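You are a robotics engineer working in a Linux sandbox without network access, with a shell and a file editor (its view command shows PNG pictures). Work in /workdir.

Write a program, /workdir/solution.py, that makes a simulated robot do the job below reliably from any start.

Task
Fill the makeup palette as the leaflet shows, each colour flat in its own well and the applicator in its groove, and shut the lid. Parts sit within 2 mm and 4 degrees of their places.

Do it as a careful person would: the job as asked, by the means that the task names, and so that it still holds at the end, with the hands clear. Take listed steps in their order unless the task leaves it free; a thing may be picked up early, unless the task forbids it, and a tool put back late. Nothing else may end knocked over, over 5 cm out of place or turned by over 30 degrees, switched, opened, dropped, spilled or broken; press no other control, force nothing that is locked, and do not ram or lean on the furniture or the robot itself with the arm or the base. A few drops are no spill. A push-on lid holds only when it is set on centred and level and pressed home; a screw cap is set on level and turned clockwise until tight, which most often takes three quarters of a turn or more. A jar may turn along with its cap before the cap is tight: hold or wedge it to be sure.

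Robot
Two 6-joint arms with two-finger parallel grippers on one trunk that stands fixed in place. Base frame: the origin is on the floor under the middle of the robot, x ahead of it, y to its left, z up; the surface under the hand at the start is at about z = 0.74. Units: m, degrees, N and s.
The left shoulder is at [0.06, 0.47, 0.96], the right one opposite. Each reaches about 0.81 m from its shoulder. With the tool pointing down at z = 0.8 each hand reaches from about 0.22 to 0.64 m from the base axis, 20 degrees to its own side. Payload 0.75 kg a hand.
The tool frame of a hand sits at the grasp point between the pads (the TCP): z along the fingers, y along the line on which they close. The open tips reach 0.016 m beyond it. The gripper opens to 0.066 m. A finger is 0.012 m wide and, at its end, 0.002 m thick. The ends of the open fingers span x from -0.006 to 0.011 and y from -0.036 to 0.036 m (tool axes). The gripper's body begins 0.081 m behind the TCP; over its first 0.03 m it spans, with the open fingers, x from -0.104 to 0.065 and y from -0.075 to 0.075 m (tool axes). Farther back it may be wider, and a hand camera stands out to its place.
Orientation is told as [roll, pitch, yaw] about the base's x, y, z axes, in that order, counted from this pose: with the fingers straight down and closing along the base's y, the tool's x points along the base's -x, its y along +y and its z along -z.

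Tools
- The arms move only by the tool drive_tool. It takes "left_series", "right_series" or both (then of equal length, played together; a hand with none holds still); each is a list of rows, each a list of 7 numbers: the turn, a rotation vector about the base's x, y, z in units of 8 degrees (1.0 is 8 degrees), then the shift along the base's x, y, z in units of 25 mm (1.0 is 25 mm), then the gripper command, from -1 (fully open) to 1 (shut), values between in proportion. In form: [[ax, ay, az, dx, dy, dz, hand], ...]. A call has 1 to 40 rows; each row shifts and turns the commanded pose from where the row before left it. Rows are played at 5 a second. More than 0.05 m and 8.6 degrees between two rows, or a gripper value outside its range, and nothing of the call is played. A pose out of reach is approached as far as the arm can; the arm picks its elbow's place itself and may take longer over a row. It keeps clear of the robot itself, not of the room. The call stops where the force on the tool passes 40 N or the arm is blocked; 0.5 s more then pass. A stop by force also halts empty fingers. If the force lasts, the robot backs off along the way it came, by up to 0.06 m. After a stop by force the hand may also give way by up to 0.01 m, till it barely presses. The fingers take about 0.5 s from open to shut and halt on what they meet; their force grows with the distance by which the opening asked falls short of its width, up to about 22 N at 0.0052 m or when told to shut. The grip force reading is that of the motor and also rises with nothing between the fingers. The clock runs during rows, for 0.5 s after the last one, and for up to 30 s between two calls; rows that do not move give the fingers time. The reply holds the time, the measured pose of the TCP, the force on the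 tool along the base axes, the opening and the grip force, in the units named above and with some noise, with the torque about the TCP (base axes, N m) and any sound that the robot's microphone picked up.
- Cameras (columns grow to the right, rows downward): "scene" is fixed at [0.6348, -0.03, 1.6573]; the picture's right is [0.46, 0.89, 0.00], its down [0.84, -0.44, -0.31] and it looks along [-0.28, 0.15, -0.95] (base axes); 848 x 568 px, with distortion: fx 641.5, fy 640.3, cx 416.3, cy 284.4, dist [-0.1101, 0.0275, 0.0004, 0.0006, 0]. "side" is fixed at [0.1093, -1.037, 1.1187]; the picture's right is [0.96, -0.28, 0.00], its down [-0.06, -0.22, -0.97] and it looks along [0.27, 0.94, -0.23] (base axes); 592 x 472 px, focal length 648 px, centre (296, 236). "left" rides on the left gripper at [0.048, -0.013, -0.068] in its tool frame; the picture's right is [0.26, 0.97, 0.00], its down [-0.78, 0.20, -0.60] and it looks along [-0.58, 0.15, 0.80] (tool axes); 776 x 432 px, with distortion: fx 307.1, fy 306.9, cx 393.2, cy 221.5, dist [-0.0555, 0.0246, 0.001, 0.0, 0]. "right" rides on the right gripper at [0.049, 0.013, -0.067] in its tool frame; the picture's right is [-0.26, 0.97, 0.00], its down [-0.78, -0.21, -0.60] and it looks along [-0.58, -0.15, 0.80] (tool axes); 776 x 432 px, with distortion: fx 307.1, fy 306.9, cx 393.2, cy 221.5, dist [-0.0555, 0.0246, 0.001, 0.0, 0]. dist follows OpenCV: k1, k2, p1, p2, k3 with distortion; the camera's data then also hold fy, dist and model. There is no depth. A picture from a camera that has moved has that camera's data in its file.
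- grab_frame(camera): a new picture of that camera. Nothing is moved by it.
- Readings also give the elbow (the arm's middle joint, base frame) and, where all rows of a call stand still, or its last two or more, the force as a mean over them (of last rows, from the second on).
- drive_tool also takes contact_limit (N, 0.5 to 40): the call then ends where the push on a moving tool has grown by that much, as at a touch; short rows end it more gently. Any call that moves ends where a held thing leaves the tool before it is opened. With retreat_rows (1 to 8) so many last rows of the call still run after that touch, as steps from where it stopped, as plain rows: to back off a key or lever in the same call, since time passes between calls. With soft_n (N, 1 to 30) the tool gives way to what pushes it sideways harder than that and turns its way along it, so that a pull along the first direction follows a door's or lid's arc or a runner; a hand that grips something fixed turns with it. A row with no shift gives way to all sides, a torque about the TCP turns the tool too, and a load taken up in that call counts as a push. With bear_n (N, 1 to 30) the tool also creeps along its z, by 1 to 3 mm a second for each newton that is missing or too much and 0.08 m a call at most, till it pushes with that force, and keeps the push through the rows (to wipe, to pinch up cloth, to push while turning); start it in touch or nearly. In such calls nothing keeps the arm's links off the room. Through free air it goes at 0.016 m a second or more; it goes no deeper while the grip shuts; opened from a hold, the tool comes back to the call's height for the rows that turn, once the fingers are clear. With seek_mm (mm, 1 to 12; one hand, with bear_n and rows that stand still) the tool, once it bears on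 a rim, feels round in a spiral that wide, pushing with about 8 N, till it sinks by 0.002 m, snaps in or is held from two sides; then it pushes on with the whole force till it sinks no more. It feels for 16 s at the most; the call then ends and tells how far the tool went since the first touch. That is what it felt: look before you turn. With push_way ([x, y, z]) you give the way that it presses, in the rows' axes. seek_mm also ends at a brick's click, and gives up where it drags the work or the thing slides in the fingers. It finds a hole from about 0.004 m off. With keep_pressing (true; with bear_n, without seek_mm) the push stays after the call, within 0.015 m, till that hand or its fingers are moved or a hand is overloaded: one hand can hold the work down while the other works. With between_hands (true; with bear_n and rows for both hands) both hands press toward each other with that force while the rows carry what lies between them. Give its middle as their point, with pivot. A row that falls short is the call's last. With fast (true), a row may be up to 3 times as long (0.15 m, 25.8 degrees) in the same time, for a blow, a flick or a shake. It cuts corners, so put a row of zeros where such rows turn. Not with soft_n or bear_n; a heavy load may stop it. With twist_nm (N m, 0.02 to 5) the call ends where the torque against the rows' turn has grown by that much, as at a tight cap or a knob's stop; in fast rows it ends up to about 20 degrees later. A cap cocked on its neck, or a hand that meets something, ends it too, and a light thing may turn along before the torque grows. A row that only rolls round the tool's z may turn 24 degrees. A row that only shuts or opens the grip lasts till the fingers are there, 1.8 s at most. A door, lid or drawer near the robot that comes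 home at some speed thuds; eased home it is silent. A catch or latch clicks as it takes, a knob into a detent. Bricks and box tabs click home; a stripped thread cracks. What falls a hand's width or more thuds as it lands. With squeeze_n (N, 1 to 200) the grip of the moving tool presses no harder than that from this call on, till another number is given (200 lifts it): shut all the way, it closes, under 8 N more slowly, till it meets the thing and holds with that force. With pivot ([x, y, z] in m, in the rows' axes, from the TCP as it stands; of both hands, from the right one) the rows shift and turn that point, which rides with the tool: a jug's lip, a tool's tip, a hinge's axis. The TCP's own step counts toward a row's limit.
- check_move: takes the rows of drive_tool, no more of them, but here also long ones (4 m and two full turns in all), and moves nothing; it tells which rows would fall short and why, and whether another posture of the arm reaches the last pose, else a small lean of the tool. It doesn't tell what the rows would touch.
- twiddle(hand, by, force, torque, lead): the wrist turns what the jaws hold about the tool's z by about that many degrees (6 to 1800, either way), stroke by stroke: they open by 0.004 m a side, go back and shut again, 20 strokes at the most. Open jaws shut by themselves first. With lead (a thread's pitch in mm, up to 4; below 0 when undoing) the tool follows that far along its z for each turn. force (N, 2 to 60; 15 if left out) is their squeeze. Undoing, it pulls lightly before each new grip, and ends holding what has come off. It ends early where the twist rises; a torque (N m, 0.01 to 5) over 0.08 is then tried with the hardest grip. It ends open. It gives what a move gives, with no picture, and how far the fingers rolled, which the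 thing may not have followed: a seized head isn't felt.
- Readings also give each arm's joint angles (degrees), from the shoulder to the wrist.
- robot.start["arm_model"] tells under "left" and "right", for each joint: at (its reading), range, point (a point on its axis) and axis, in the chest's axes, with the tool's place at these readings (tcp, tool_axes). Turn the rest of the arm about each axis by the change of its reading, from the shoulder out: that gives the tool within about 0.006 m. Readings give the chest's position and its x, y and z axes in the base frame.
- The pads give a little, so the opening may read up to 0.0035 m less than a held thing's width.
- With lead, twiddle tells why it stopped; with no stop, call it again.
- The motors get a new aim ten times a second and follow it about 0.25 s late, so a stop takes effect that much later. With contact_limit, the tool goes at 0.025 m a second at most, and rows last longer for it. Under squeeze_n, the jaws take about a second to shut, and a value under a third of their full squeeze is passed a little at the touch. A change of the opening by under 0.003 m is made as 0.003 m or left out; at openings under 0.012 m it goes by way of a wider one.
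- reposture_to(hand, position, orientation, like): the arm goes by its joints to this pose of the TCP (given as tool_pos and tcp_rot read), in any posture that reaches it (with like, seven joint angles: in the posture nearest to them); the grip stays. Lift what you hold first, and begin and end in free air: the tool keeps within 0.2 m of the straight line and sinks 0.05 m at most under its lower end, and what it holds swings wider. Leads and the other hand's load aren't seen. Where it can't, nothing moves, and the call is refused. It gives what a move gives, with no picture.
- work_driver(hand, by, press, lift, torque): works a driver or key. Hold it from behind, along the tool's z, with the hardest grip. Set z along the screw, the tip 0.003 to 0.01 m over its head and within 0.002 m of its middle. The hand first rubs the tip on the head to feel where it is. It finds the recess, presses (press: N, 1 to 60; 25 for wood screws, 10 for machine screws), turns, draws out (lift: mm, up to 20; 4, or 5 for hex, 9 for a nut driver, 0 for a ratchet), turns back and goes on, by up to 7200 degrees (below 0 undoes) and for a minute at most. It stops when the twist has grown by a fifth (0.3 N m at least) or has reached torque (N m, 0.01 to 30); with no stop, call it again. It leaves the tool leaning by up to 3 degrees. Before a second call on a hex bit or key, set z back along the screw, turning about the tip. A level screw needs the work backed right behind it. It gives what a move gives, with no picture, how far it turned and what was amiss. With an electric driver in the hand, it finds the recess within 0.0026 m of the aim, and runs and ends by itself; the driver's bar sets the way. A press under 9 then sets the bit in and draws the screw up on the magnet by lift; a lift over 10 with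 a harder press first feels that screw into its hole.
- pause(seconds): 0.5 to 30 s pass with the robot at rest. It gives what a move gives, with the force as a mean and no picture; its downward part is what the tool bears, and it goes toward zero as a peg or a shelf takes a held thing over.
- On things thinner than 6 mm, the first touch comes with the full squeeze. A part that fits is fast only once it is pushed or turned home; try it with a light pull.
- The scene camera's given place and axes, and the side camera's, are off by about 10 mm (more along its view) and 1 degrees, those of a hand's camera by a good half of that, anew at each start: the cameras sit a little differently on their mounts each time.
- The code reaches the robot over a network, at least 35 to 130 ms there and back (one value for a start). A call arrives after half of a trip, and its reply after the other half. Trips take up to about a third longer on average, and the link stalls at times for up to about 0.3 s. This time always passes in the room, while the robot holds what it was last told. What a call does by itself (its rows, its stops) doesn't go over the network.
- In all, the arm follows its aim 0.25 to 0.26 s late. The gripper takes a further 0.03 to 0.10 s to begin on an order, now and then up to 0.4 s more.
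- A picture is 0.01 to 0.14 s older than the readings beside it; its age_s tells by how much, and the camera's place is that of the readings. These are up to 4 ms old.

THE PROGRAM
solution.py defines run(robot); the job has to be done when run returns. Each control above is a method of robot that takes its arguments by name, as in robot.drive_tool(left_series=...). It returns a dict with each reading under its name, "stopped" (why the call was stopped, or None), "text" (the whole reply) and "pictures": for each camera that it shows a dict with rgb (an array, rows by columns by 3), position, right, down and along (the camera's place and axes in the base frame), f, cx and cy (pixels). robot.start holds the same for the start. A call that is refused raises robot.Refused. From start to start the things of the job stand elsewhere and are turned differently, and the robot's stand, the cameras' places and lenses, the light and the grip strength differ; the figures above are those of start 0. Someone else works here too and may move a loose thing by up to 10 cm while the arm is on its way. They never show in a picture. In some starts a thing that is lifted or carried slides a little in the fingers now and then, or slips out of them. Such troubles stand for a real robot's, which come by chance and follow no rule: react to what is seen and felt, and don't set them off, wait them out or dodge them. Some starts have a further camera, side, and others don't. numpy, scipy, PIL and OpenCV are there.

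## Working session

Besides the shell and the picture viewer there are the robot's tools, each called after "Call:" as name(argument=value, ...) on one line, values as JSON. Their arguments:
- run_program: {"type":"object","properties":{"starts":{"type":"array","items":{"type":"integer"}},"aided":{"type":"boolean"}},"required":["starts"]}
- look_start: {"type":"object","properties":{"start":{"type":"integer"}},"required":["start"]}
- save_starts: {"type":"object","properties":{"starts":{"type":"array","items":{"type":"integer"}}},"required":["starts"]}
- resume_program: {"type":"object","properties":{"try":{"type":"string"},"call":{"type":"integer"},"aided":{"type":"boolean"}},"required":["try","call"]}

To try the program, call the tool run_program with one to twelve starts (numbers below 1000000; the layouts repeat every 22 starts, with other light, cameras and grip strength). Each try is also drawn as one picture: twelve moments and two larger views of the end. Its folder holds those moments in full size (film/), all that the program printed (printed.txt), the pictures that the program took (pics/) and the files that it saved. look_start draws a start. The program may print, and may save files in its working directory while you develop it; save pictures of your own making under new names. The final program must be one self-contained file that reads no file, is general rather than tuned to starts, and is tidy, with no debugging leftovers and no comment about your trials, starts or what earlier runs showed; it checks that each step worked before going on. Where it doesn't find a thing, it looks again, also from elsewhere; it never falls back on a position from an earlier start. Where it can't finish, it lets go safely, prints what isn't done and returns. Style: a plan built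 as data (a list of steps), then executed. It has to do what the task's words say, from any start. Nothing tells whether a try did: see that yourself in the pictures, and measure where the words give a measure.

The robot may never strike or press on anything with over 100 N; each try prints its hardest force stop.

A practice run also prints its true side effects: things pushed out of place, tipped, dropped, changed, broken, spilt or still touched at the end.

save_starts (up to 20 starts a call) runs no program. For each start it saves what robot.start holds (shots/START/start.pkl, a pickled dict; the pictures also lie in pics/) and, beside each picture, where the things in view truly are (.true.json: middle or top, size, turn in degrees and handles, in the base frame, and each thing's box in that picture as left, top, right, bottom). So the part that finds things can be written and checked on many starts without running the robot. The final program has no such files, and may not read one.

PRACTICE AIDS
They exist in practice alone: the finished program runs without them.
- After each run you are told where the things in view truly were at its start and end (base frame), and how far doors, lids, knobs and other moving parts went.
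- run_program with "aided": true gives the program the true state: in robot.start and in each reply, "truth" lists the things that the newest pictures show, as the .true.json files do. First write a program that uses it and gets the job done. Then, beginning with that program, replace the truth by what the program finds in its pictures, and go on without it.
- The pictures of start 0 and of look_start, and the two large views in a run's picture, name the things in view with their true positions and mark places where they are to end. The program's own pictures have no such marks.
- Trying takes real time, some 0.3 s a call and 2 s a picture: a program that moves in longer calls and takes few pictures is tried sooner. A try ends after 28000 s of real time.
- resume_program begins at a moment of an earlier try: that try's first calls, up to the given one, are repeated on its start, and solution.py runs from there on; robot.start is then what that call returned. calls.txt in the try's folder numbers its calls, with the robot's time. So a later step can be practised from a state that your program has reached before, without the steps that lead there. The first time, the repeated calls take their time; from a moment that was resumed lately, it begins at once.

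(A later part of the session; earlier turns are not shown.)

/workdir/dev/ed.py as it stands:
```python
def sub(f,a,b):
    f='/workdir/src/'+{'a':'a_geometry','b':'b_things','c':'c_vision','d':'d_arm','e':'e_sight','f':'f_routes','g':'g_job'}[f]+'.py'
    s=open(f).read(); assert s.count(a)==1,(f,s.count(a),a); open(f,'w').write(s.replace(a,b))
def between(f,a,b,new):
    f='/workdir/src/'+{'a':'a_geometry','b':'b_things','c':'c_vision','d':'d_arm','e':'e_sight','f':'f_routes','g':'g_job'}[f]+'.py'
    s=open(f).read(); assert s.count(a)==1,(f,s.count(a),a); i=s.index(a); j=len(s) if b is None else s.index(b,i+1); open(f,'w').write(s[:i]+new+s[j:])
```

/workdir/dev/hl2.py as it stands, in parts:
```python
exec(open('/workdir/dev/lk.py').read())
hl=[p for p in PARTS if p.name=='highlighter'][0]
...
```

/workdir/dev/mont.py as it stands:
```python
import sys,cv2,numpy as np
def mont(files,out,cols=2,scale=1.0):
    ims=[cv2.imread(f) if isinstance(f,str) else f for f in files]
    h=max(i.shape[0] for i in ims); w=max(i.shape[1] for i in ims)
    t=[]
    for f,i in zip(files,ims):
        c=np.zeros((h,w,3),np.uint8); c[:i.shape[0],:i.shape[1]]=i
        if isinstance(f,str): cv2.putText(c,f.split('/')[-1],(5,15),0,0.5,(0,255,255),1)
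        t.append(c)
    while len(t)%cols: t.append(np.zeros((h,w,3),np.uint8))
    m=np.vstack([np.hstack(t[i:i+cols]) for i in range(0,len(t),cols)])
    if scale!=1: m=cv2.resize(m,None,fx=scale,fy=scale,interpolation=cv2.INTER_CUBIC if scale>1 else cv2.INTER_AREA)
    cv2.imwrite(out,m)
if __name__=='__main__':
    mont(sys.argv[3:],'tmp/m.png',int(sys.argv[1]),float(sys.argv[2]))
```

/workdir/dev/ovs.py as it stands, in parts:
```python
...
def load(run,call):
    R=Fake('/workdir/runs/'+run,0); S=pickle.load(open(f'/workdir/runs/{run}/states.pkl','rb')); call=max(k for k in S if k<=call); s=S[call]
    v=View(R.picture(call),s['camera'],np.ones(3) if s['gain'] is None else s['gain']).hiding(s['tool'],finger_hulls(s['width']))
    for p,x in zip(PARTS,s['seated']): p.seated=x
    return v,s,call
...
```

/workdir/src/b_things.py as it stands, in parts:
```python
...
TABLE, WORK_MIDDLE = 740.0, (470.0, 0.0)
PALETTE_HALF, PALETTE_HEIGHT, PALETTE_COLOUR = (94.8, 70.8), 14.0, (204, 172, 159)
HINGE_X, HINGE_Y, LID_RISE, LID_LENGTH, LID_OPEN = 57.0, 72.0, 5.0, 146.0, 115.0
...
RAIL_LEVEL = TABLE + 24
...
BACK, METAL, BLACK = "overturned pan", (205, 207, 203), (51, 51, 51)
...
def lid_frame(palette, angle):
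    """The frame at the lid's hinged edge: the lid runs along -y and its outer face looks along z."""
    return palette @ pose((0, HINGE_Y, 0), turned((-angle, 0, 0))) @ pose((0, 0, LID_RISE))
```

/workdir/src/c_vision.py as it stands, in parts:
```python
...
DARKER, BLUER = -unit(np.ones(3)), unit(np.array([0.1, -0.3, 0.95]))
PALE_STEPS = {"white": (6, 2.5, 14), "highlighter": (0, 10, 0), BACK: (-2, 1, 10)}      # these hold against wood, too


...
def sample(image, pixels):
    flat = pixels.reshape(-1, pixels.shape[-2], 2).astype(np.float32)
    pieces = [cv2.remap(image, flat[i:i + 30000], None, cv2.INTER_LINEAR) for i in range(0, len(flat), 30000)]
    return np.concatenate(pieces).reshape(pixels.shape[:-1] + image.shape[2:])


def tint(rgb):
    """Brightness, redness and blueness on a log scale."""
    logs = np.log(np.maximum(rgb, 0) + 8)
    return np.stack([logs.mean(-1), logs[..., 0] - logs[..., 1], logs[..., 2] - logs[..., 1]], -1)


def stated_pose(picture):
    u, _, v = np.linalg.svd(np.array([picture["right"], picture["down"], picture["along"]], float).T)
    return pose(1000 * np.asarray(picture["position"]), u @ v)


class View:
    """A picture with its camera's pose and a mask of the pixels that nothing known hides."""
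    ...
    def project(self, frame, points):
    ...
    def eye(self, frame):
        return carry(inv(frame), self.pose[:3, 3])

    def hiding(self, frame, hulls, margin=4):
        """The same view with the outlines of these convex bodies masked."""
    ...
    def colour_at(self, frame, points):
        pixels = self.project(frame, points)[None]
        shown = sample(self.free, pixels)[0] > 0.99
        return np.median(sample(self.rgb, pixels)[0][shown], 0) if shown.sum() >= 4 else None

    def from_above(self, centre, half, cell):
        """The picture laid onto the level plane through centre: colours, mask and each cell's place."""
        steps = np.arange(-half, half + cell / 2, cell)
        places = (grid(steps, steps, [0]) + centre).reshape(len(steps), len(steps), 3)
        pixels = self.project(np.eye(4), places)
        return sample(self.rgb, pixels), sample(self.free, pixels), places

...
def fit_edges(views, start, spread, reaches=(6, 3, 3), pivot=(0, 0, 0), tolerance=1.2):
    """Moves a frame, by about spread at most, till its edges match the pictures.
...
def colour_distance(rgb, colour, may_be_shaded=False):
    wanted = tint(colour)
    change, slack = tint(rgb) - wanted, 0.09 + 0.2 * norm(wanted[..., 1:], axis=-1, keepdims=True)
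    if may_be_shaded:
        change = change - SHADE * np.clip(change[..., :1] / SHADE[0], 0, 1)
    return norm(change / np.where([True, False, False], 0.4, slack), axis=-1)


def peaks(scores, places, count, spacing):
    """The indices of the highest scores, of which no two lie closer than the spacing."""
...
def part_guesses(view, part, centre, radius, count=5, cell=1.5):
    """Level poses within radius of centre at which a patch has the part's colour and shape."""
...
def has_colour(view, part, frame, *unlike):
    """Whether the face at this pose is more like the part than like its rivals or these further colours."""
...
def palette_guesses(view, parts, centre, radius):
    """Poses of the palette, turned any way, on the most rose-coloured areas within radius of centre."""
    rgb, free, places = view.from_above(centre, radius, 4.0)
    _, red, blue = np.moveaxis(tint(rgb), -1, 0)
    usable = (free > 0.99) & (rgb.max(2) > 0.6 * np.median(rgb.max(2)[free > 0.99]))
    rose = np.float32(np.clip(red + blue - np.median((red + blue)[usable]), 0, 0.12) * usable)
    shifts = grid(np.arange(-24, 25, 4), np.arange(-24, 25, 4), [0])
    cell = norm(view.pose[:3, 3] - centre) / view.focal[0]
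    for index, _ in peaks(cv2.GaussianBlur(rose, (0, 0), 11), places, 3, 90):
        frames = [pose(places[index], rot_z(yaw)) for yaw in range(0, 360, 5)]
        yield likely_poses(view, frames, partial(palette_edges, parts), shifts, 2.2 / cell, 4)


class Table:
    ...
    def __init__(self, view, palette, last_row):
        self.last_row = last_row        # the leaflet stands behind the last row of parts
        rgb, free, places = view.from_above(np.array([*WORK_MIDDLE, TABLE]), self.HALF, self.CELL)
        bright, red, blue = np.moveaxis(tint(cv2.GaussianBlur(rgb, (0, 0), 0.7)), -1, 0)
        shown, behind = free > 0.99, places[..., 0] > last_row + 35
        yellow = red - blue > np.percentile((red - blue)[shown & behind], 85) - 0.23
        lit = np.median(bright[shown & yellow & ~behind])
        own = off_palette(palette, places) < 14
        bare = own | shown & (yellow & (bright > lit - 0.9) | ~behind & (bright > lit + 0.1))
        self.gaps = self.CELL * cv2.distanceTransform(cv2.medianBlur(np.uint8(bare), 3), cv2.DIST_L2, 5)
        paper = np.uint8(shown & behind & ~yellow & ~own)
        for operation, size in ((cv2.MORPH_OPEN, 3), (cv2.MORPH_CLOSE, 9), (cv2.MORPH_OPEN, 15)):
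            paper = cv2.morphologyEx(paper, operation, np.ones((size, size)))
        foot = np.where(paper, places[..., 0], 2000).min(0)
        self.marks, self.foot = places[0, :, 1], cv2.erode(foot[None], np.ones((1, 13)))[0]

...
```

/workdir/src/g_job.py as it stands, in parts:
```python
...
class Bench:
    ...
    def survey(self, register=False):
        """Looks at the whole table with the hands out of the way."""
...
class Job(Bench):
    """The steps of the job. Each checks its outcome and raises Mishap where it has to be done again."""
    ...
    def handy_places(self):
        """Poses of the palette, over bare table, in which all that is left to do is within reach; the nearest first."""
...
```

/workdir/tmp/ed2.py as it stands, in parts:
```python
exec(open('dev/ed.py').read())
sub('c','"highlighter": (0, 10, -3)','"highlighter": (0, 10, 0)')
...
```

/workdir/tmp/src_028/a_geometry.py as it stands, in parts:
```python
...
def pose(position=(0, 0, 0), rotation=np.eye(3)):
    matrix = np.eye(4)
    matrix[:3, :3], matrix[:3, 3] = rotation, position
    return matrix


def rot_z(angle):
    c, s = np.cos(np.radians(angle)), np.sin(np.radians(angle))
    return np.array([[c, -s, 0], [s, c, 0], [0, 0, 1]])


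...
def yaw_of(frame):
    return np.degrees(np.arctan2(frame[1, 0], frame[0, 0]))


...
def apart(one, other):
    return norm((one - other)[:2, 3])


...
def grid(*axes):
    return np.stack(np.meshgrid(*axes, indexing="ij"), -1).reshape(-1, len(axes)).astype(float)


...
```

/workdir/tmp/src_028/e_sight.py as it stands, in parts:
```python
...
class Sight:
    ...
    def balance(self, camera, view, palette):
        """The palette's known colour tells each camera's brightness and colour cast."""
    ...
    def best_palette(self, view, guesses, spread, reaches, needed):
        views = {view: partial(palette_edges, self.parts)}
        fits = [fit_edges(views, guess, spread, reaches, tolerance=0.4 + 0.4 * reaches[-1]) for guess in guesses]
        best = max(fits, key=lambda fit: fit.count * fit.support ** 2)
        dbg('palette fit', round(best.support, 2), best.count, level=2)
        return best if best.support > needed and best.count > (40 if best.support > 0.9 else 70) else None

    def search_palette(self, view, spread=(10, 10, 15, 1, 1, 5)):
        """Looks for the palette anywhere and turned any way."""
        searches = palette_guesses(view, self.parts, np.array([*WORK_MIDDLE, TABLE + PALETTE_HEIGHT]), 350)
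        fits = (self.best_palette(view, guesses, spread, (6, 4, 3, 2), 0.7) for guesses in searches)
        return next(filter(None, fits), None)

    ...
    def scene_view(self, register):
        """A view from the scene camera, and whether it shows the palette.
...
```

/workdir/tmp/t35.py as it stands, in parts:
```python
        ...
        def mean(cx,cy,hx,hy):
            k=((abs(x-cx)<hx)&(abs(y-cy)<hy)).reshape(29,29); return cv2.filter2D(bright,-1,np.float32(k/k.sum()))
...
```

```bash
cd /workdir; cat > dev/pp.py <<'E'
"""pp.py run cols width name... -> montage"""
import sys,glob; sys.path.append('/workdir/dev'); import cv2
from mont import mont
run,cols,w=sys.argv[1],int(sys.argv[2]),int(sys.argv[3]); ims=[]
for n in sys.argv[4:]:
    if ':' in n: run,n=n.split(':')
    f=glob.glob(f'/workdir/runs/{run}/pics/{int(n):03d}_*.png')[0]
    im=cv2.imread(f); k=w/im.shape[1]; im=cv2.resize(im,None,fx=k,fy=k,interpolation=cv2.INTER_AREA); cv2.putText(im,run[4:]+' '+f.split('/')[-1],(5,15),0,.5,(255,0,255),2); ims.append(im)
mont(ims,'/workdir/tmp/m.png',cols)
E
python3 dev/pp.py 029_start114 3 520 780 785 788 792 796 800 821 823 862 1029 668 670 685 706 715; sed -n '630,675p' runs/029_start114/calls.txt | tr '\n' ';'
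```

```text
630 1115.7 s drive_tool;631 1116.9 s drive_tool;632 1118.0 s drive_tool;633 1119.0 s drive_tool;634 1120.6 s drive_tool;635 1124.2 s drive_tool;636 1130.2 s drive_tool;637 1130.3 s grab_frame;638 1131.9 s drive_tool;639 1137.8 s drive_tool;640 1140.7 s drive_tool;641 1141.9 s drive_tool;642 1143.2 s drive_tool;643 1144.4 s drive_tool;644 1145.5 s drive_tool;645 1146.7 s drive_tool;646 1147.9 s drive_tool;647 1149.1 s drive_tool;648 1150.3 s drive_tool;649 1151.5 s drive_tool;650 1152.6 s drive_tool;651 1153.8 s drive_tool;652 1155.0 s drive_tool;653 1156.0 s drive_tool;654 1157.5 s drive_tool;655 1161.1 s drive_tool;656 1169.7 s drive_tool;657 1169.8 s grab_frame;658 1179.7 s drive_tool;659 1181.1 s drive_tool;660 1182.7 s drive_tool;661 1182.8 s grab_frame;662 1192.1 s drive_tool;663 1193.5 s drive_tool;664 1201.7 s drive_tool;665 1203.3 s drive_tool;666 1203.3 s grab_frame;667 1211.6 s drive_tool;668 1211.6 s grab_frame;669 1224.4 s drive_tool;670 1226.0 s drive_tool;671 1226.0 s grab_frame;672 1229.7 s drive_tool;673 1229.8 s grab_frame;674 1231.5 s drive_tool;675 1232.7 s drive_tool;
```

View /workdir/tmp/m.png

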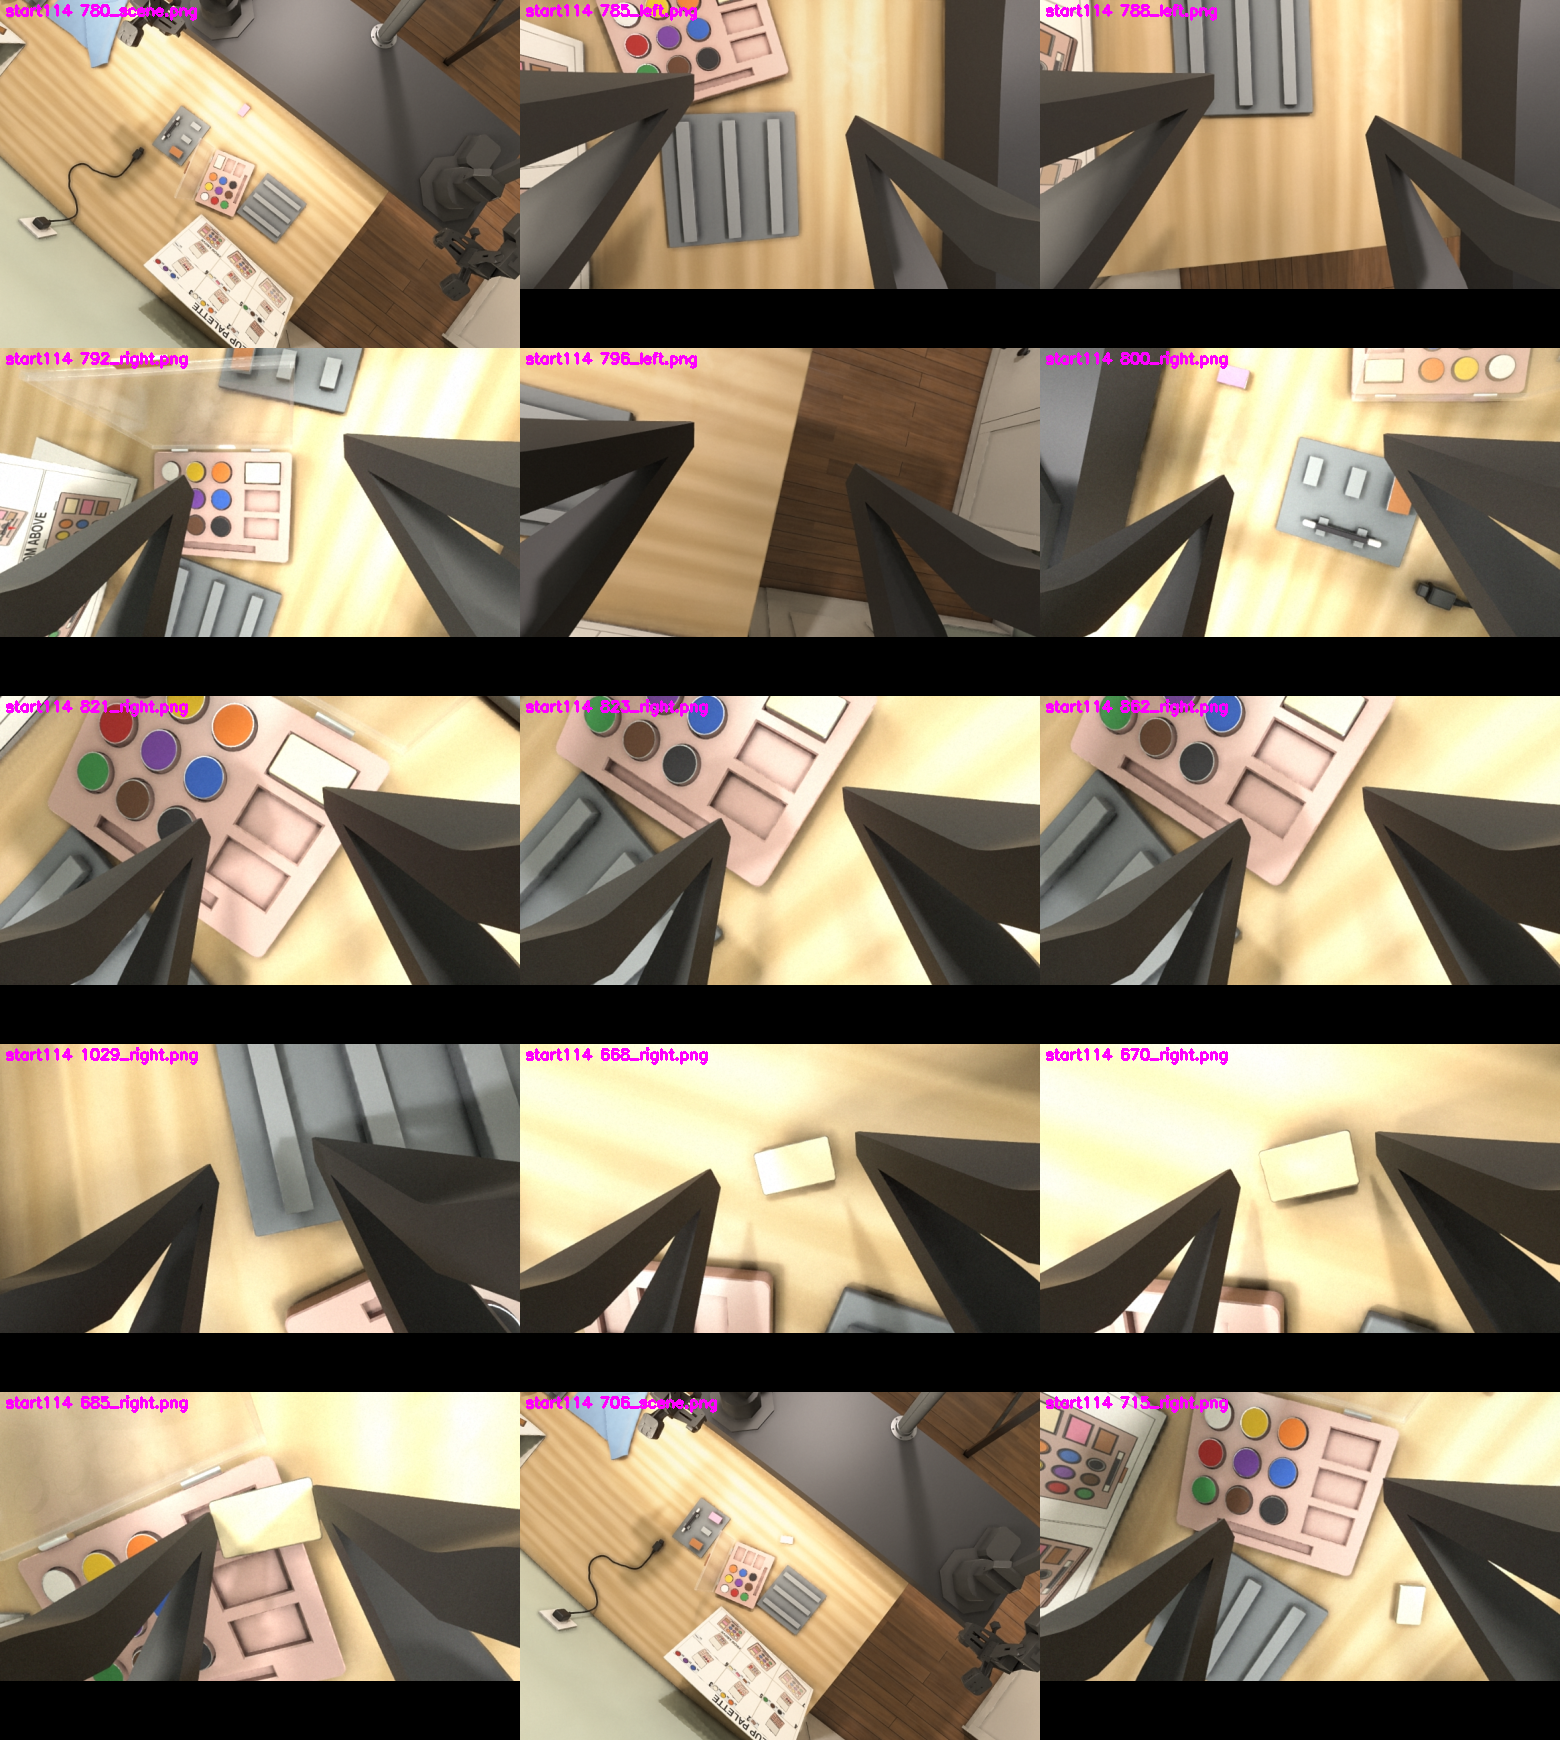

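```bash
cd /workdir; cat > dev/off.py <<'E'
"""offline state from the pictures of a run without log"""
import pickle,types,glob,json,numpy as np
from PIL import Image
src=''.join(open(f).read() for f in sorted(glob.glob('/workdir/src/[a-z]_*.py'))); exec(src)
VERB=0
def dbg(*a,level=1):
    if level<=VERB: print(*a)
np.set_printoptions(suppress=True,precision=2,linewidth=200,legacy='1.25')
def pic(run,n,cam='*'):
    f=glob.glob(f'/workdir/runs/{run}/pics/{n:03d}_{cam}.png')[0]; p=json.load(open(f[:-3]+'json')); p['rgb']=np.array(Image.open(f).convert('RGB')); return p
class Rob:
    def __init__(s,run):
        s.run=run; s.start=pickle.load(open('/workdir/shots/0/start.pkl','rb')); s.start['pictures']['scene']=pic(run,0,'scene'); s.n=7
    def grab_frame(s,camera): return {'pictures':{camera:pic(s.run,s.n)}}
def job_of(run,n,palette=None):
    r=Rob(run); job=Job(r); job.park=lambda *a:None; r.n=7; job.sight.palette_is_sure=True; job.survey()
    if palette is not None: job.sight.palette=pose((palette[0],palette[1],754),rot_z(palette[2]))@pose((0,-2,0))
    job.sight.palette_is_sure=True; r.n=n; job.survey(register=True); job.sight.palette_is_sure=True
    return job,r
E
cat > dev/f1.py <<'E'
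exec(open('/workdir/dev/off.py').read())
job,r=job_of('029_start114',42,(478,-127,-171)); r.n=780
for p in job.parts[:10]: p.seated=p.seat
view=job.survey(); b=job.parts[10]; print(job.sight.gains['scene'],job.sight.palette[:3,3])
T=pose((263,-218,748),rot_z(0)); print('colour',view.colour_at(T,grid(np.linspace(-12,12,7),np.linspace(-7,7,7),[0])), 'raw',view.colour_at(T,grid(np.linspace(-12,12,7),np.linspace(-7,7,7),[0]))/view.gain,'ground',view.colour_at(T,grid(np.linspace(-12,12,7),np.linspace(20,30,7),[0])))
G=part_guesses(view,b,np.array([*WORK_MIDDLE,RAIL_LEVEL]),400); print([g[:3,3] for g in G])
for g in G+[T]:
    f=fit_edges({view:partial(part_edges,b)},g,(5,5,.1,.1,.1,8),(3,2)); print(f.pose[:3,3],f.support,f.count,has_colour(view,b,f.pose))
seen=view.colour_at(T,grid(np.linspace(-12,12,7),np.linspace(-7,7,7),[0])); print(colour_distance(seen,np.array([b.colour,*b.rivals]),True))
E
python3 dev/f1.py
cat > dev/f2.py <<'E'
exec(open('/workdir/dev/off.py').read())
job,r=job_of('029_start125',51,(536,7,79)); t=job.sight.table
import cv2
v=job.survey(); rgb,free,places=v.from_above(np.array([*WORK_MIDDLE,TABLE]),400,4.)
im=np.hstack([np.uint8(np.clip(rgb,0,255))[:,:,::-1],cv2.cvtColor(np.uint8(np.clip(t.gaps*6,0,255)),cv2.COLOR_GRAY2BGR)]); cv2.imwrite('tmp/m.png',cv2.resize(im,None,fx=3.5,fy=3.5,interpolation=0))
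print([p.name for p in job.parts if p.pose is None],t.last_row)
print([ (q[:2,3].round(),round(yaw_of(q))) for q in islice(job.handy_places(),5)])
E
time python3 dev/f2.py
```

```text
[0.77 0.81 0.84] [ 477.69 -125.02  754.  ]
colour [196.39 181.06 198.4 ] raw [254.51 224.43 235.27] ground [196.58 195.55 165.25]
[array([ 267. , -213.5,  764. ]), array([ 255. , -213.5,  764. ]), array([ 279. , -213.5,  764. ]), array([ 454.5, -167. ,  764. ]), array([ 261., -224.,  764.])]
[ 266.95 -210.55  764.  ] 0.030303030303030304 2 True
[ 254.97 -212.77  764.  ] 0.0 0 True
[ 279.01 -211.89  764.  ] 0.0 0 True
[ 454.5 -167.   764. ] 0.0 0 False
[ 261. -224.  764.] 0.0 0 False
[ 263. -218.  748.] 0.0 0 True
[1.91 2.29 3.26]
[] 569.0291730626942
[]
real	0m9.630s
user	0m9.434s
sys	0m0.456s
```

View /workdir/tmp/m.png

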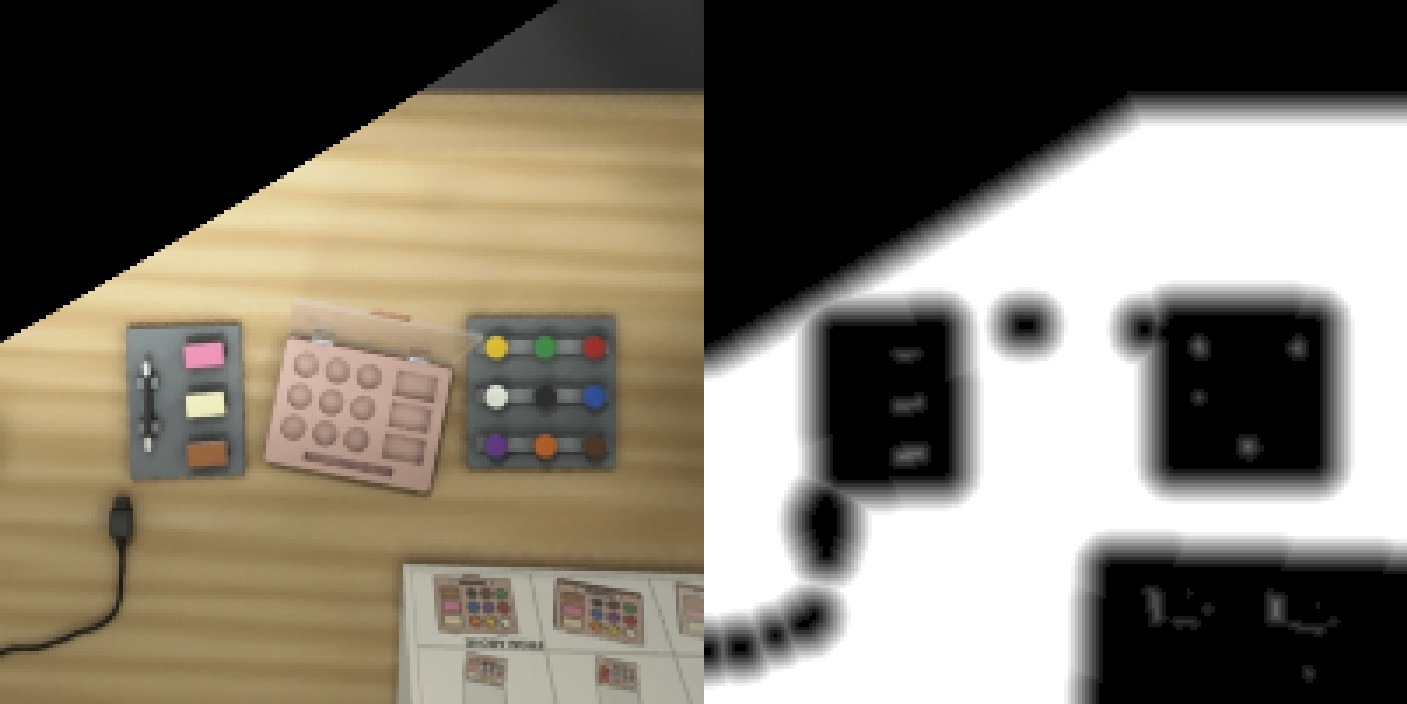

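```bash
cd /workdir; cat > dev/f3.py <<'E'
exec(open('/workdir/dev/off.py').read())
job,r=job_of('029_start114',42,(478,-127,-171))
for p in job.parts[:9]: p.seated=p.seat
import cv2; ims=[]
for n in (545,587,629,706,717,780):
    r.n=n; v=View(pic(r.run,n),job.sight.scene_pose); f=job.sight.search_palette(v,(10,10,1,.2,.2,5)); print(n,f and (f.pose[:2,3],round(yaw_of(f.pose),1)))
    ims.append(cv2.resize(pic(r.run,n)['rgb'][150:380,220:470,::-1],None,fx=2,fy=2))
cv2.imwrite('tmp/m.png',np.vstack([np.hstack(ims[:3]),np.hstack(ims[3:])]))
E
python3 dev/f3.py; awk 'NR>505 && NR<612{printf "%s:%.1f%s ",$1,$2-p,($4=="drive_tool"?"":"("$4")")} {p=$2}' runs/029_start114/calls.txt; echo; grep -h "grasp highl\|grasp blush\|grasp bron\|route\|MISHAP" runs/024_start26/debug.txt runs/025_start4*/debug.txt 2>/dev/null | grep -v "^  " | cut -c1-150 | head -20; ls -d runs/02*_start{4,26,48,70}
```

```text
545 None
587 None
629 None
706 None
717 None
780 None
506:1.6 507:1.2 508:1.2 509:1.2 510:1.2 511:1.2 512:1.1 513:1.2 514:1.2 515:1.0 516:1.6 517:2.5 518:7.8 519:5.8 520:1.0(reposture_to) 521:7.8 522:1.7 523:1.2 524:1.2 525:1.2 526:1.2 527:1.2 528:1.1 529:1.2 530:1.2 531:1.2 532:1.3 533:1.2 534:1.2 535:1.1 536:1.2 537:1.0 538:1.6 539:2.6 540:6.6 541:0.1(grab_frame) 542:12.5 543:1.6 544:0.0(grab_frame) 545:2.5 546:0.1(grab_frame) 547:1.6 548:1.2 549:1.3 550:1.2 551:1.1 552:1.2 553:1.2 554:1.2 555:1.3 556:1.1 557:1.2 558:1.0 559:1.6 560:2.8 561:7.7 562:5.8 563:1.0(reposture_to) 564:7.7 565:2.0 566:1.2 567:1.2 568:1.2 569:1.2 570:1.1 571:1.2 572:1.2 573:1.2 574:1.1 575:1.2 576:1.2 577:1.2 578:1.0 579:1.4 580:2.9 581:6.8 582:0.1(grab_frame) 583:13.1 584:1.6 585:0.0(grab_frame) 586:2.5 587:0.1(grab_frame) 588:1.5 589:1.1 590:1.2 591:1.2 592:1.2 593:1.1 594:1.2 595:1.2 596:1.2 597:1.0 598:1.5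 599:2.6 600:8.9 601:2.2 602:2.8 603:1.2 604:1.2 605:1.2 606:1.1 607:1.2 608:1.2 609:1.2 610:1.2 611:1.1 
[450] grasp highlighter right [ 1. 34. 96.] [  1.  34. 210.] 0.6 [ 310. -160.  748.]
[485] grasp highlighter right [  1.  26. 300.] [  1.  26. -81.] 0.5 [ 423.65 -178.66  757.27]
[523] grasp blusher right [ 1. 26. 96.] [   1.   26. -171.] 3.1 [ 418.02 -142.66  756.96]
[560] grasp bronzer right [ 1. 26. 95.] [   1.   26. -171.] 3.1 [ 412.92 -107.57  757.54]
[394] grasp highlighter right [  1.  26. 363.] [ 1. 26.  0.] 0.8 [497.69 -66.83 757.03]
[440] grasp blusher right [  1.  26. 363.] [ 1. 26.  0.] 0.3 [461.38 -67.06 757.22]
[479] grasp bronzer right [  1.  26. 364.] [ 1. 26.  0.] 0.1 [425.28 -67.25 757.47]
[446] grasp highlighter right [  1.  26. 362.] [ 1. 26. -6.] 0.8 [495.75 -54.18 757.07]
[489] grasp blusher right [  1.  26. 363.] [ 1. 26. -6.] 0.3 [459.15 -49.45 756.89]
[528] grasp bronzer right [  1.  26. 361.] [ 1. 26. -6.] 0.1 [425.09 -44.03 757.02]
runs/024_start26ls: cannot access 'runs/02*_start4': No such file or directory
ls: cannot access 'runs/02*_start48': No such file or directory
ls: cannot access 'runs/02*_start70': No such file or directory
```

View /workdir/tmp/m.png

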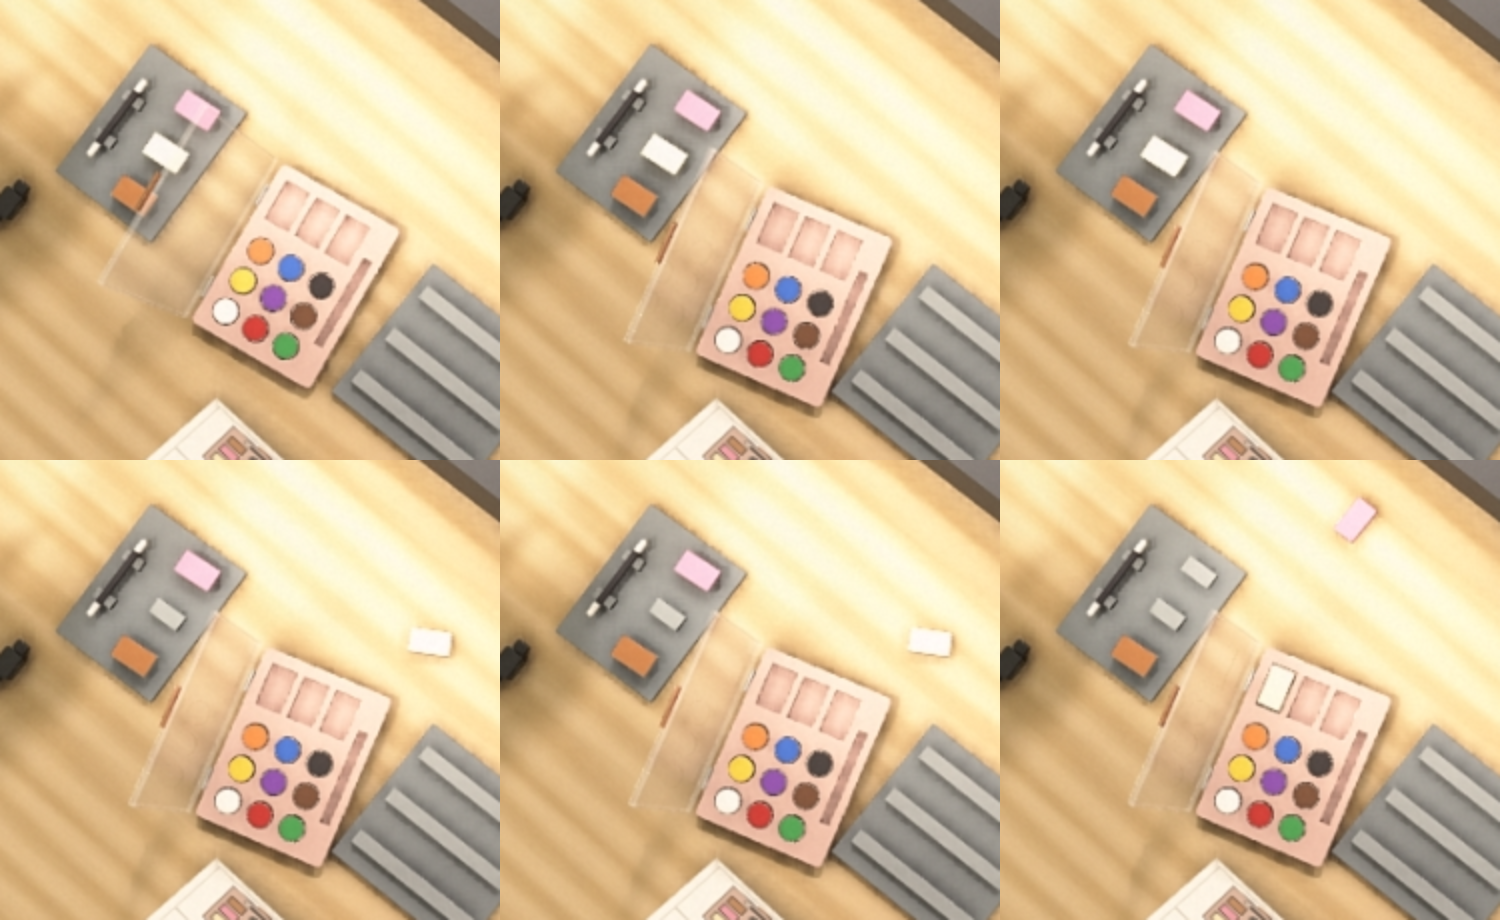

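```bash
cd /workdir; cat > dev/f4.py <<'E'
exec(open('/workdir/dev/off.py').read())
job,r=job_of('029_start114',42,(478,-127,-171)); print(job.sight.palette[:3,3],job.sight.scene_pose[:3,3]-stated_pose(r.start['pictures']['scene'])[:3,3])
VERB=2
for n,k in ((42,0),(411,7),(545,9),(587,9)):
    for p in job.parts[:k]: p.seated=p.seat
    print(n); v=View(pic(r.run,n),job.sight.scene_pose)
    for g in palette_guesses(v,job.parts,np.array([*WORK_MIDDLE,754]),350): print([(x[:2,3].round(),round(yaw_of(x))) for x in g])
    f=job.sight.search_palette(v,(10,10,1,.2,.2,5))
    f=job.sight.best_palette(v,[job.sight.palette if n<587 else pose((498,-113,754),rot_z(-164))],(10,10,1,.2,.2,5),(6,4,3,2),.7)
rgb,free,places=v.from_above(np.array([*WORK_MIDDLE,754]),350,4.)
_, red, blue = np.moveaxis(tint(rgb), -1, 0)
usable = (free > 0.99) & (rgb.max(2) > 0.6 * np.median(rgb.max(2)[free > 0.99]))
rose = np.float32(np.clip(red + blue - np.median((red + blue)[usable]), 0, 0.12) * usable); b=cv2.GaussianBlur(rose,(0,0),11)
im=np.hstack([np.uint8(np.clip(rgb,0,255))[:,:,::-1]]+[cv2.cvtColor(np.uint8(x/x.max()*255),cv2.COLOR_GRAY2BGR) for x in (rose,b)]); cv2.imwrite('tmp/m.png',cv2.resize(im,None,fx=2.6,fy=2.6,interpolation=0))
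E
python3 dev/f4.py; grep -c "scene palette" runs/02[45]*/debug.txt | awk -F: '{s+=$2} END{print s}'; ls runs/02[45]*/pics/*scene.png | grep -v 000_ | wc -l
```

```text
[ 477.69 -125.02  754.  ] [-11.99 -21.7   -3.58]
42
[(array([ 476., -127.]), -170), (array([ 479., -122.]), 10), (array([ 484., -125.]), -170), (array([ 471., -123.]), 10)]
[(array([819.,  86.]), 175), (array([822., 126.]), 175), (array([818., 115.]), -10), (array([820., 106.]), -5)]
[(array([806., -41.]), -5), (array([808.,  -6.]), 0), (array([844., -42.]), 180), (array([803., -11.]), 160)]
palette fit 1.0 178
palette fit 1.0 178
411
[(array([815.,  86.]), 175), (array([820., 106.]), -5), (array([819.,  86.]), -5), (array([818., 115.]), -10)]
[(array([832.,  -9.]), -105), (array([823., -43.]), -105), (array([800., -43.]), 80), (array([826., -32.]), -105)]
[(array([707., -17.]), 65), (array([754.,  16.]), -95), (array([752., -26.]), -90), (array([717.,  12.]), 100)]
palette fit 0.3 144
palette fit 0.2 120
palette fit 0.24 133
palette fit 1.0 427
545
[(array([815.,  86.]), 175), (array([821., 106.]), -5), (array([817., 107.]), 170), (array([819.,  86.]), -5)]
[(array([824., -41.]), -110), (array([826., -43.]), 85), (array([832.,  -5.]), -105), (array([810.,   7.]), 175)]
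[(array([752., -22.]), -90), (array([707., -13.]), 65), (array([753.,  12.]), -95), (array([743., -12.]), 10)]
palette fit 0.29 152
palette fit 0.19 122
palette fit 0.21 115
palette fit 0.99 500
587
[(array([815.,  86.]), 175), (array([820., 106.]), -5), (array([842., 124.]), 85), (array([819.,  86.]), -5)]
[(array([824., -41.]), -110), (array([826., -43.]), 85), (array([826., -28.]), -105), (array([832.,  -5.]), -105)]
[(array([752., -22.]), -90), (array([707., -13.]), 65), (array([753.,  12.]), -95), (array([746., -29.]), -110)]
palette fit 0.29 152
palette fit 0.19 121
palette fit 0.21 114
palette fit 0.99 500
101
158
```

View /workdir/tmp/m.png

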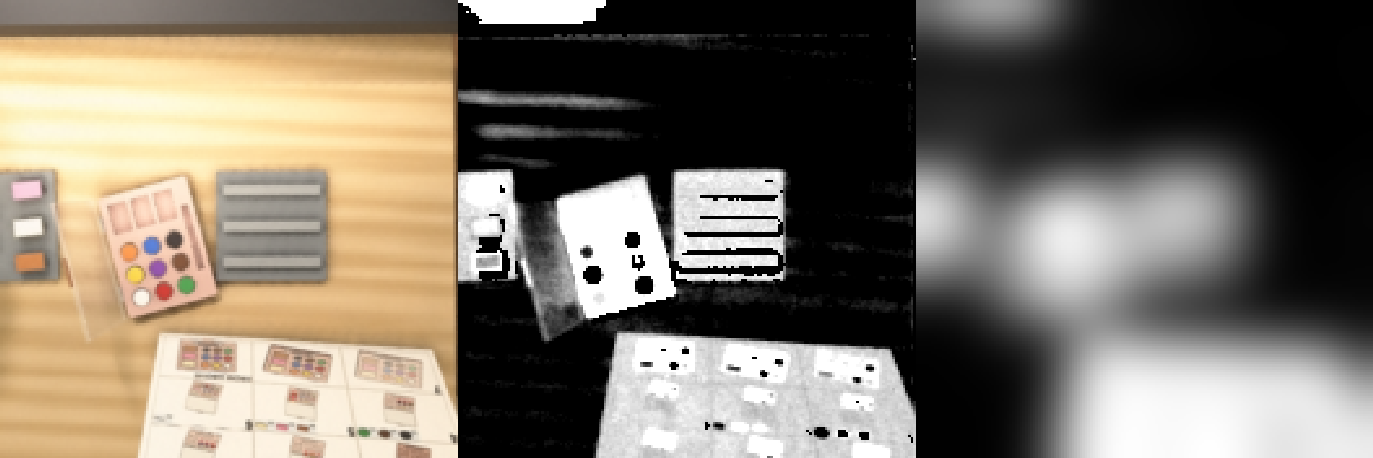

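```bash
cd /workdir; cat > dev/g1.py <<'E'
"""collects scene pictures with the palette's place (found with many peaks) -> tmp/scenes.pkl"""
exec(open('/workdir/dev/off.py').read())
import os,re
out=[]
for run in sorted(glob.glob('runs/02[4589]_*')):
    run=os.path.basename(run); ns=sorted(int(os.path.basename(f).split('_')[0]) for f in glob.glob(f'runs/{run}/pics/*_scene.png'))[1:]
    if len(ns)>6: ns=[ns[i] for i in np.unique(np.linspace(0,len(ns)-1,6).round().astype(int))]
    r=Rob(run); job=Job(r); r.n=ns[0]; v,found=job.sight.scene_view(False)
    if not found: print(run,'not found at first'); continue
    out+=[(run,n,job.sight.scene_pose,job.sight.palette) for n in ns]
pickle.dump(out,open('tmp/scenes.pkl','wb')); print(len(out))
E
time python3 dev/g1.py
cat > dev/g2.py <<'E'
exec(open('/workdir/dev/off.py').read())
S=pickle.load(open('tmp/scenes.pkl','rb')); res=defaultdict(list)
for run,n,cam,W in S:
    if run.endswith(('start15','start37','start59','start103','start147')) and n>60: continue
    rgb,free,places=View(pic(run,n),cam).from_above(np.array([*WORK_MIDDLE,754]),350,4.)
    _, red, blue = np.moveaxis(tint(rgb), -1, 0)
    usable = (free > 0.99) & (rgb.max(2) > 0.6 * np.median(rgb.max(2)[free > 0.99]))
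    def dev(x): return x-np.median(x[usable])
    M={'old':np.clip(dev(red+blue),0,.12),'clip.25':np.clip(dev(red+blue),0,.25),'2r':np.clip(dev(2*red+blue),0,.2),'1.5r':np.clip(dev(1.5*red+blue),0,.2),'min':np.clip(np.minimum(dev(2*red+blue),dev(blue)),0,.15),'min3':np.clip(np.minimum(dev(3*red+blue),dev(blue)),0,.15)}
    for k,m in M.items():
        m=np.float32(m*usable)
        for cs in (0,1):
            b=cv2.GaussianBlur(m,(0,0),11)-cs*cv2.GaussianBlur(m,(0,0),25)
            P=[norm(places[i][:2]-W[:2,3]) for i,_ in peaks(b,places,10,90)]
            j=int(np.argmin(P)); res[k,cs].append((j,P[j]))
for k,r in res.items():
    r=np.array(r); print(k,len(r),'rank0',(r[:,0]==0).mean().round(3),'rank<3',(r[:,0]<3).mean().round(3),'maxrank',r[:,0].max(),'dist p50/90/98/max',np.percentile(r[:,1],[50,90,98,100]).round(0))
E
time python3 dev/g2.py
```

```text
025_start46 not found at first
025_start56 not found at first
225
('old', 0) 205 rank0 0.644 rank<3 0.815 maxrank 9.0 dist p50/90/98/max [10. 20. 31. 34.]
('old', 1) 205 rank0 0.834 rank<3 0.98 maxrank 3.0 dist p50/90/98/max [ 8. 21. 31. 35.]
('clip.25', 0) 205 rank0 1.0 rank<3 1.0 maxrank 0.0 dist p50/90/98/max [ 7. 19. 37. 43.]
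('clip.25', 1) 205 rank0 1.0 rank<3 1.0 maxrank 0.0 dist p50/90/98/max [ 7. 20. 32. 38.]
('2r', 0) 205 rank0 0.995 rank<3 0.995 maxrank 3.0 dist p50/90/98/max [ 9. 24. 43. 45.]
('2r', 1) 205 rank0 1.0 rank<3 1.0 maxrank 0.0 dist p50/90/98/max [12. 28. 39. 40.]
('1.5r', 0) 205 rank0 1.0 rank<3 1.0 maxrank 0.0 dist p50/90/98/max [ 8. 21. 38. 39.]
('1.5r', 1) 205 rank0 1.0 rank<3 1.0 maxrank 0.0 dist p50/90/98/max [10. 24. 34. 36.]
('min', 0) 205 rank0 1.0 rank<3 1.0 maxrank 0.0 dist p50/90/98/max [ 8. 21. 36. 43.]
('min', 1) 205 rank0 0.99 rank<3 1.0 maxrank 1.0 dist p50/90/98/max [ 8. 27. 39. 45.]
('min3', 0) 205 rank0 0.985 rank<3 1.0 maxrank 1.0 dist p50/90/98/max [ 8. 24. 43. 46.]
('min3', 1) 205 rank0 0.976 rank<3 1.0 maxrank 1.0 dist p50/90/98/max [ 9. 29. 43. 45.]
real	0m23.422s
user	0m23.058s
sys	0m0.312s

real	0m24.871s
user	0m24.269s
sys	0m0.348s
```

```bash
cd /workdir; cp -r src tmp/src_029; cat > tmp/ed3.py <<'E'
exec(open('dev/ed.py').read())
sub('c',"np.median((red + blue)[usable]), 0, 0.12) * usable)","np.median((red + blue)[usable]), 0, 0.25) * usable)")
sub('c',"shifts = grid(np.arange(-24, 25, 4), np.arange(-24, 25, 4), [0])","shifts = grid(*[np.arange(-36, 37, 4)] * 2, [0])")
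sub('c',"places, 3, 90):","places, 5, 70):")
sub('c',"""PALE_STEPS = {"white": (6, 2.5, 14), "highlighter": (0, 10, 0), BACK: (-2, 1, 10)}      # these hold against wood, too
""","""
# Steps of colour at the rims of pale faces that hold against wood and glare, too.
PALE_STEPS = {"white": (6, 2.5, 14), "highlighter": (0, 10, 0), "blusher": (5, -10, 5), BACK: (-2, 1, 10)}
""")
sub('c',"""        self.gaps = self.CELL * cv2.distanceTransform(cv2.medianBlur(np.uint8(bare), 3), cv2.DIST_L2, 5)
""","""        lid = grid((-PALETTE_HALF[0], PALETTE_HALF[0]), (0, -LID_LENGTH), [0])
        before_lid = view.hiding(lid_frame(palette, LID_OPEN), [lid], margin=14).free
        behind_lid = shown & (sample(before_lid, view.project(np.eye(4), places)) < 0.5)
        bare |= behind_lid & (cv2.morphologyEx(np.uint8(bare), cv2.MORPH_CLOSE, np.ones((8, 8))) > 0)     # its own catch
        self.gaps = self.CELL * cv2.distanceTransform(cv2.medianBlur(np.uint8(bare), 3), cv2.DIST_L2, 5)
""")
E
python3 tmp/ed3.py; time python3 dev/f2.py; python3 dev/f1.py
cat > dev/g3.py <<'E'
exec(open('/workdir/dev/off.py').read())
import time
S=pickle.load(open('tmp/scenes.pkl','rb')); bad=0; T=[]
for run,n,cam,W in S[::2]:
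    job=Job(Rob(run)); v=View(pic(run,n),cam); job.sight.balance('scene',v,W); vb=View(pic(run,n),cam,job.sight.gains['scene'])
    for p in job.parts:
        if n>60 and has_colour(vb,p,W@p.seat,PALETTE_COLOUR): p.seated=p.seat
    t=time.time(); f=job.sight.search_palette(v,(10,10,1,.2,.2,5)); T.append(time.time()-t)
    if not f or apart(f.pose,W)>25: print(run,n,f and (round(f.support,2),f.pose[:2,3]),sum(p.seated is not None for p in job.parts))
print(len(T),np.median(T),max(T))
E
time python3 dev/g3.py
```

```text
[] 569.0165190482012
[(array([438.,  27.]), 67), (array([418.,   7.]), 79), (array([418.,   7.]), 67), (array([418.,  27.]), 67), (array([418.,  47.]), 67)]
[0.78 0.81 0.85] [ 497.92 -110.76  754.  ]
colour [197.55 182.12 200.02] raw [254.52 224.43 235.33] ground [197.75 196.67 166.56]
[array([ 267. , -213.5,  764. ]), array([ 255. , -213.5,  764. ]), array([ 279. , -213.5,  764. ]), array([ 454.5, -167. ,  764. ]), array([ 261., -224.,  764.])]
[ 267.09 -213.42  764.  ] 1.0 66 True
[ 255.   -213.76  764.  ] 0.48484848484848486 32 True
[ 279.   -213.45  764.  ] 0.4696969696969697 31 True
[ 454.5 -167.   764. ] 0.0 0 False
[ 256.95 -221.58  764.  ] 0.3484848484848485 23 False
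[ 264.56 -217.23  748.  ] 0.8939393939393939 59 True
[1.9  2.3  3.28]
024_start37 87 (1.0, array([417.88, -17.29])) 0
024_start37 557 (0.95, array([420.86, -17.82])) 0
024_start37 861 (0.93, array([422.49, -16.97])) 0
025_start59 569 (0.97, array([433.58,   8.1 ])) 0
025_start59 814 (0.97, array([435.77,   8.05])) 0
028_start103 500 (1.0, array([406.74,  49.14])) 0
028_start103 584 (1.0, array([406.74,  49.14])) 0
029_start147 94 (1.0, array([496.32,  19.59])) 0
029_start147 832 (0.97, array([479.11,  -4.01])) 0
029_start147 1152 (1.0, array([439.51, -25.67])) 0
113 0.6240177154541016 0.7022824287414551
real	0m17.363s
user	0m17.091s
sys	0m0.539s

real	1m16.372s
user	1m16.007s
sys	0m0.508s
```

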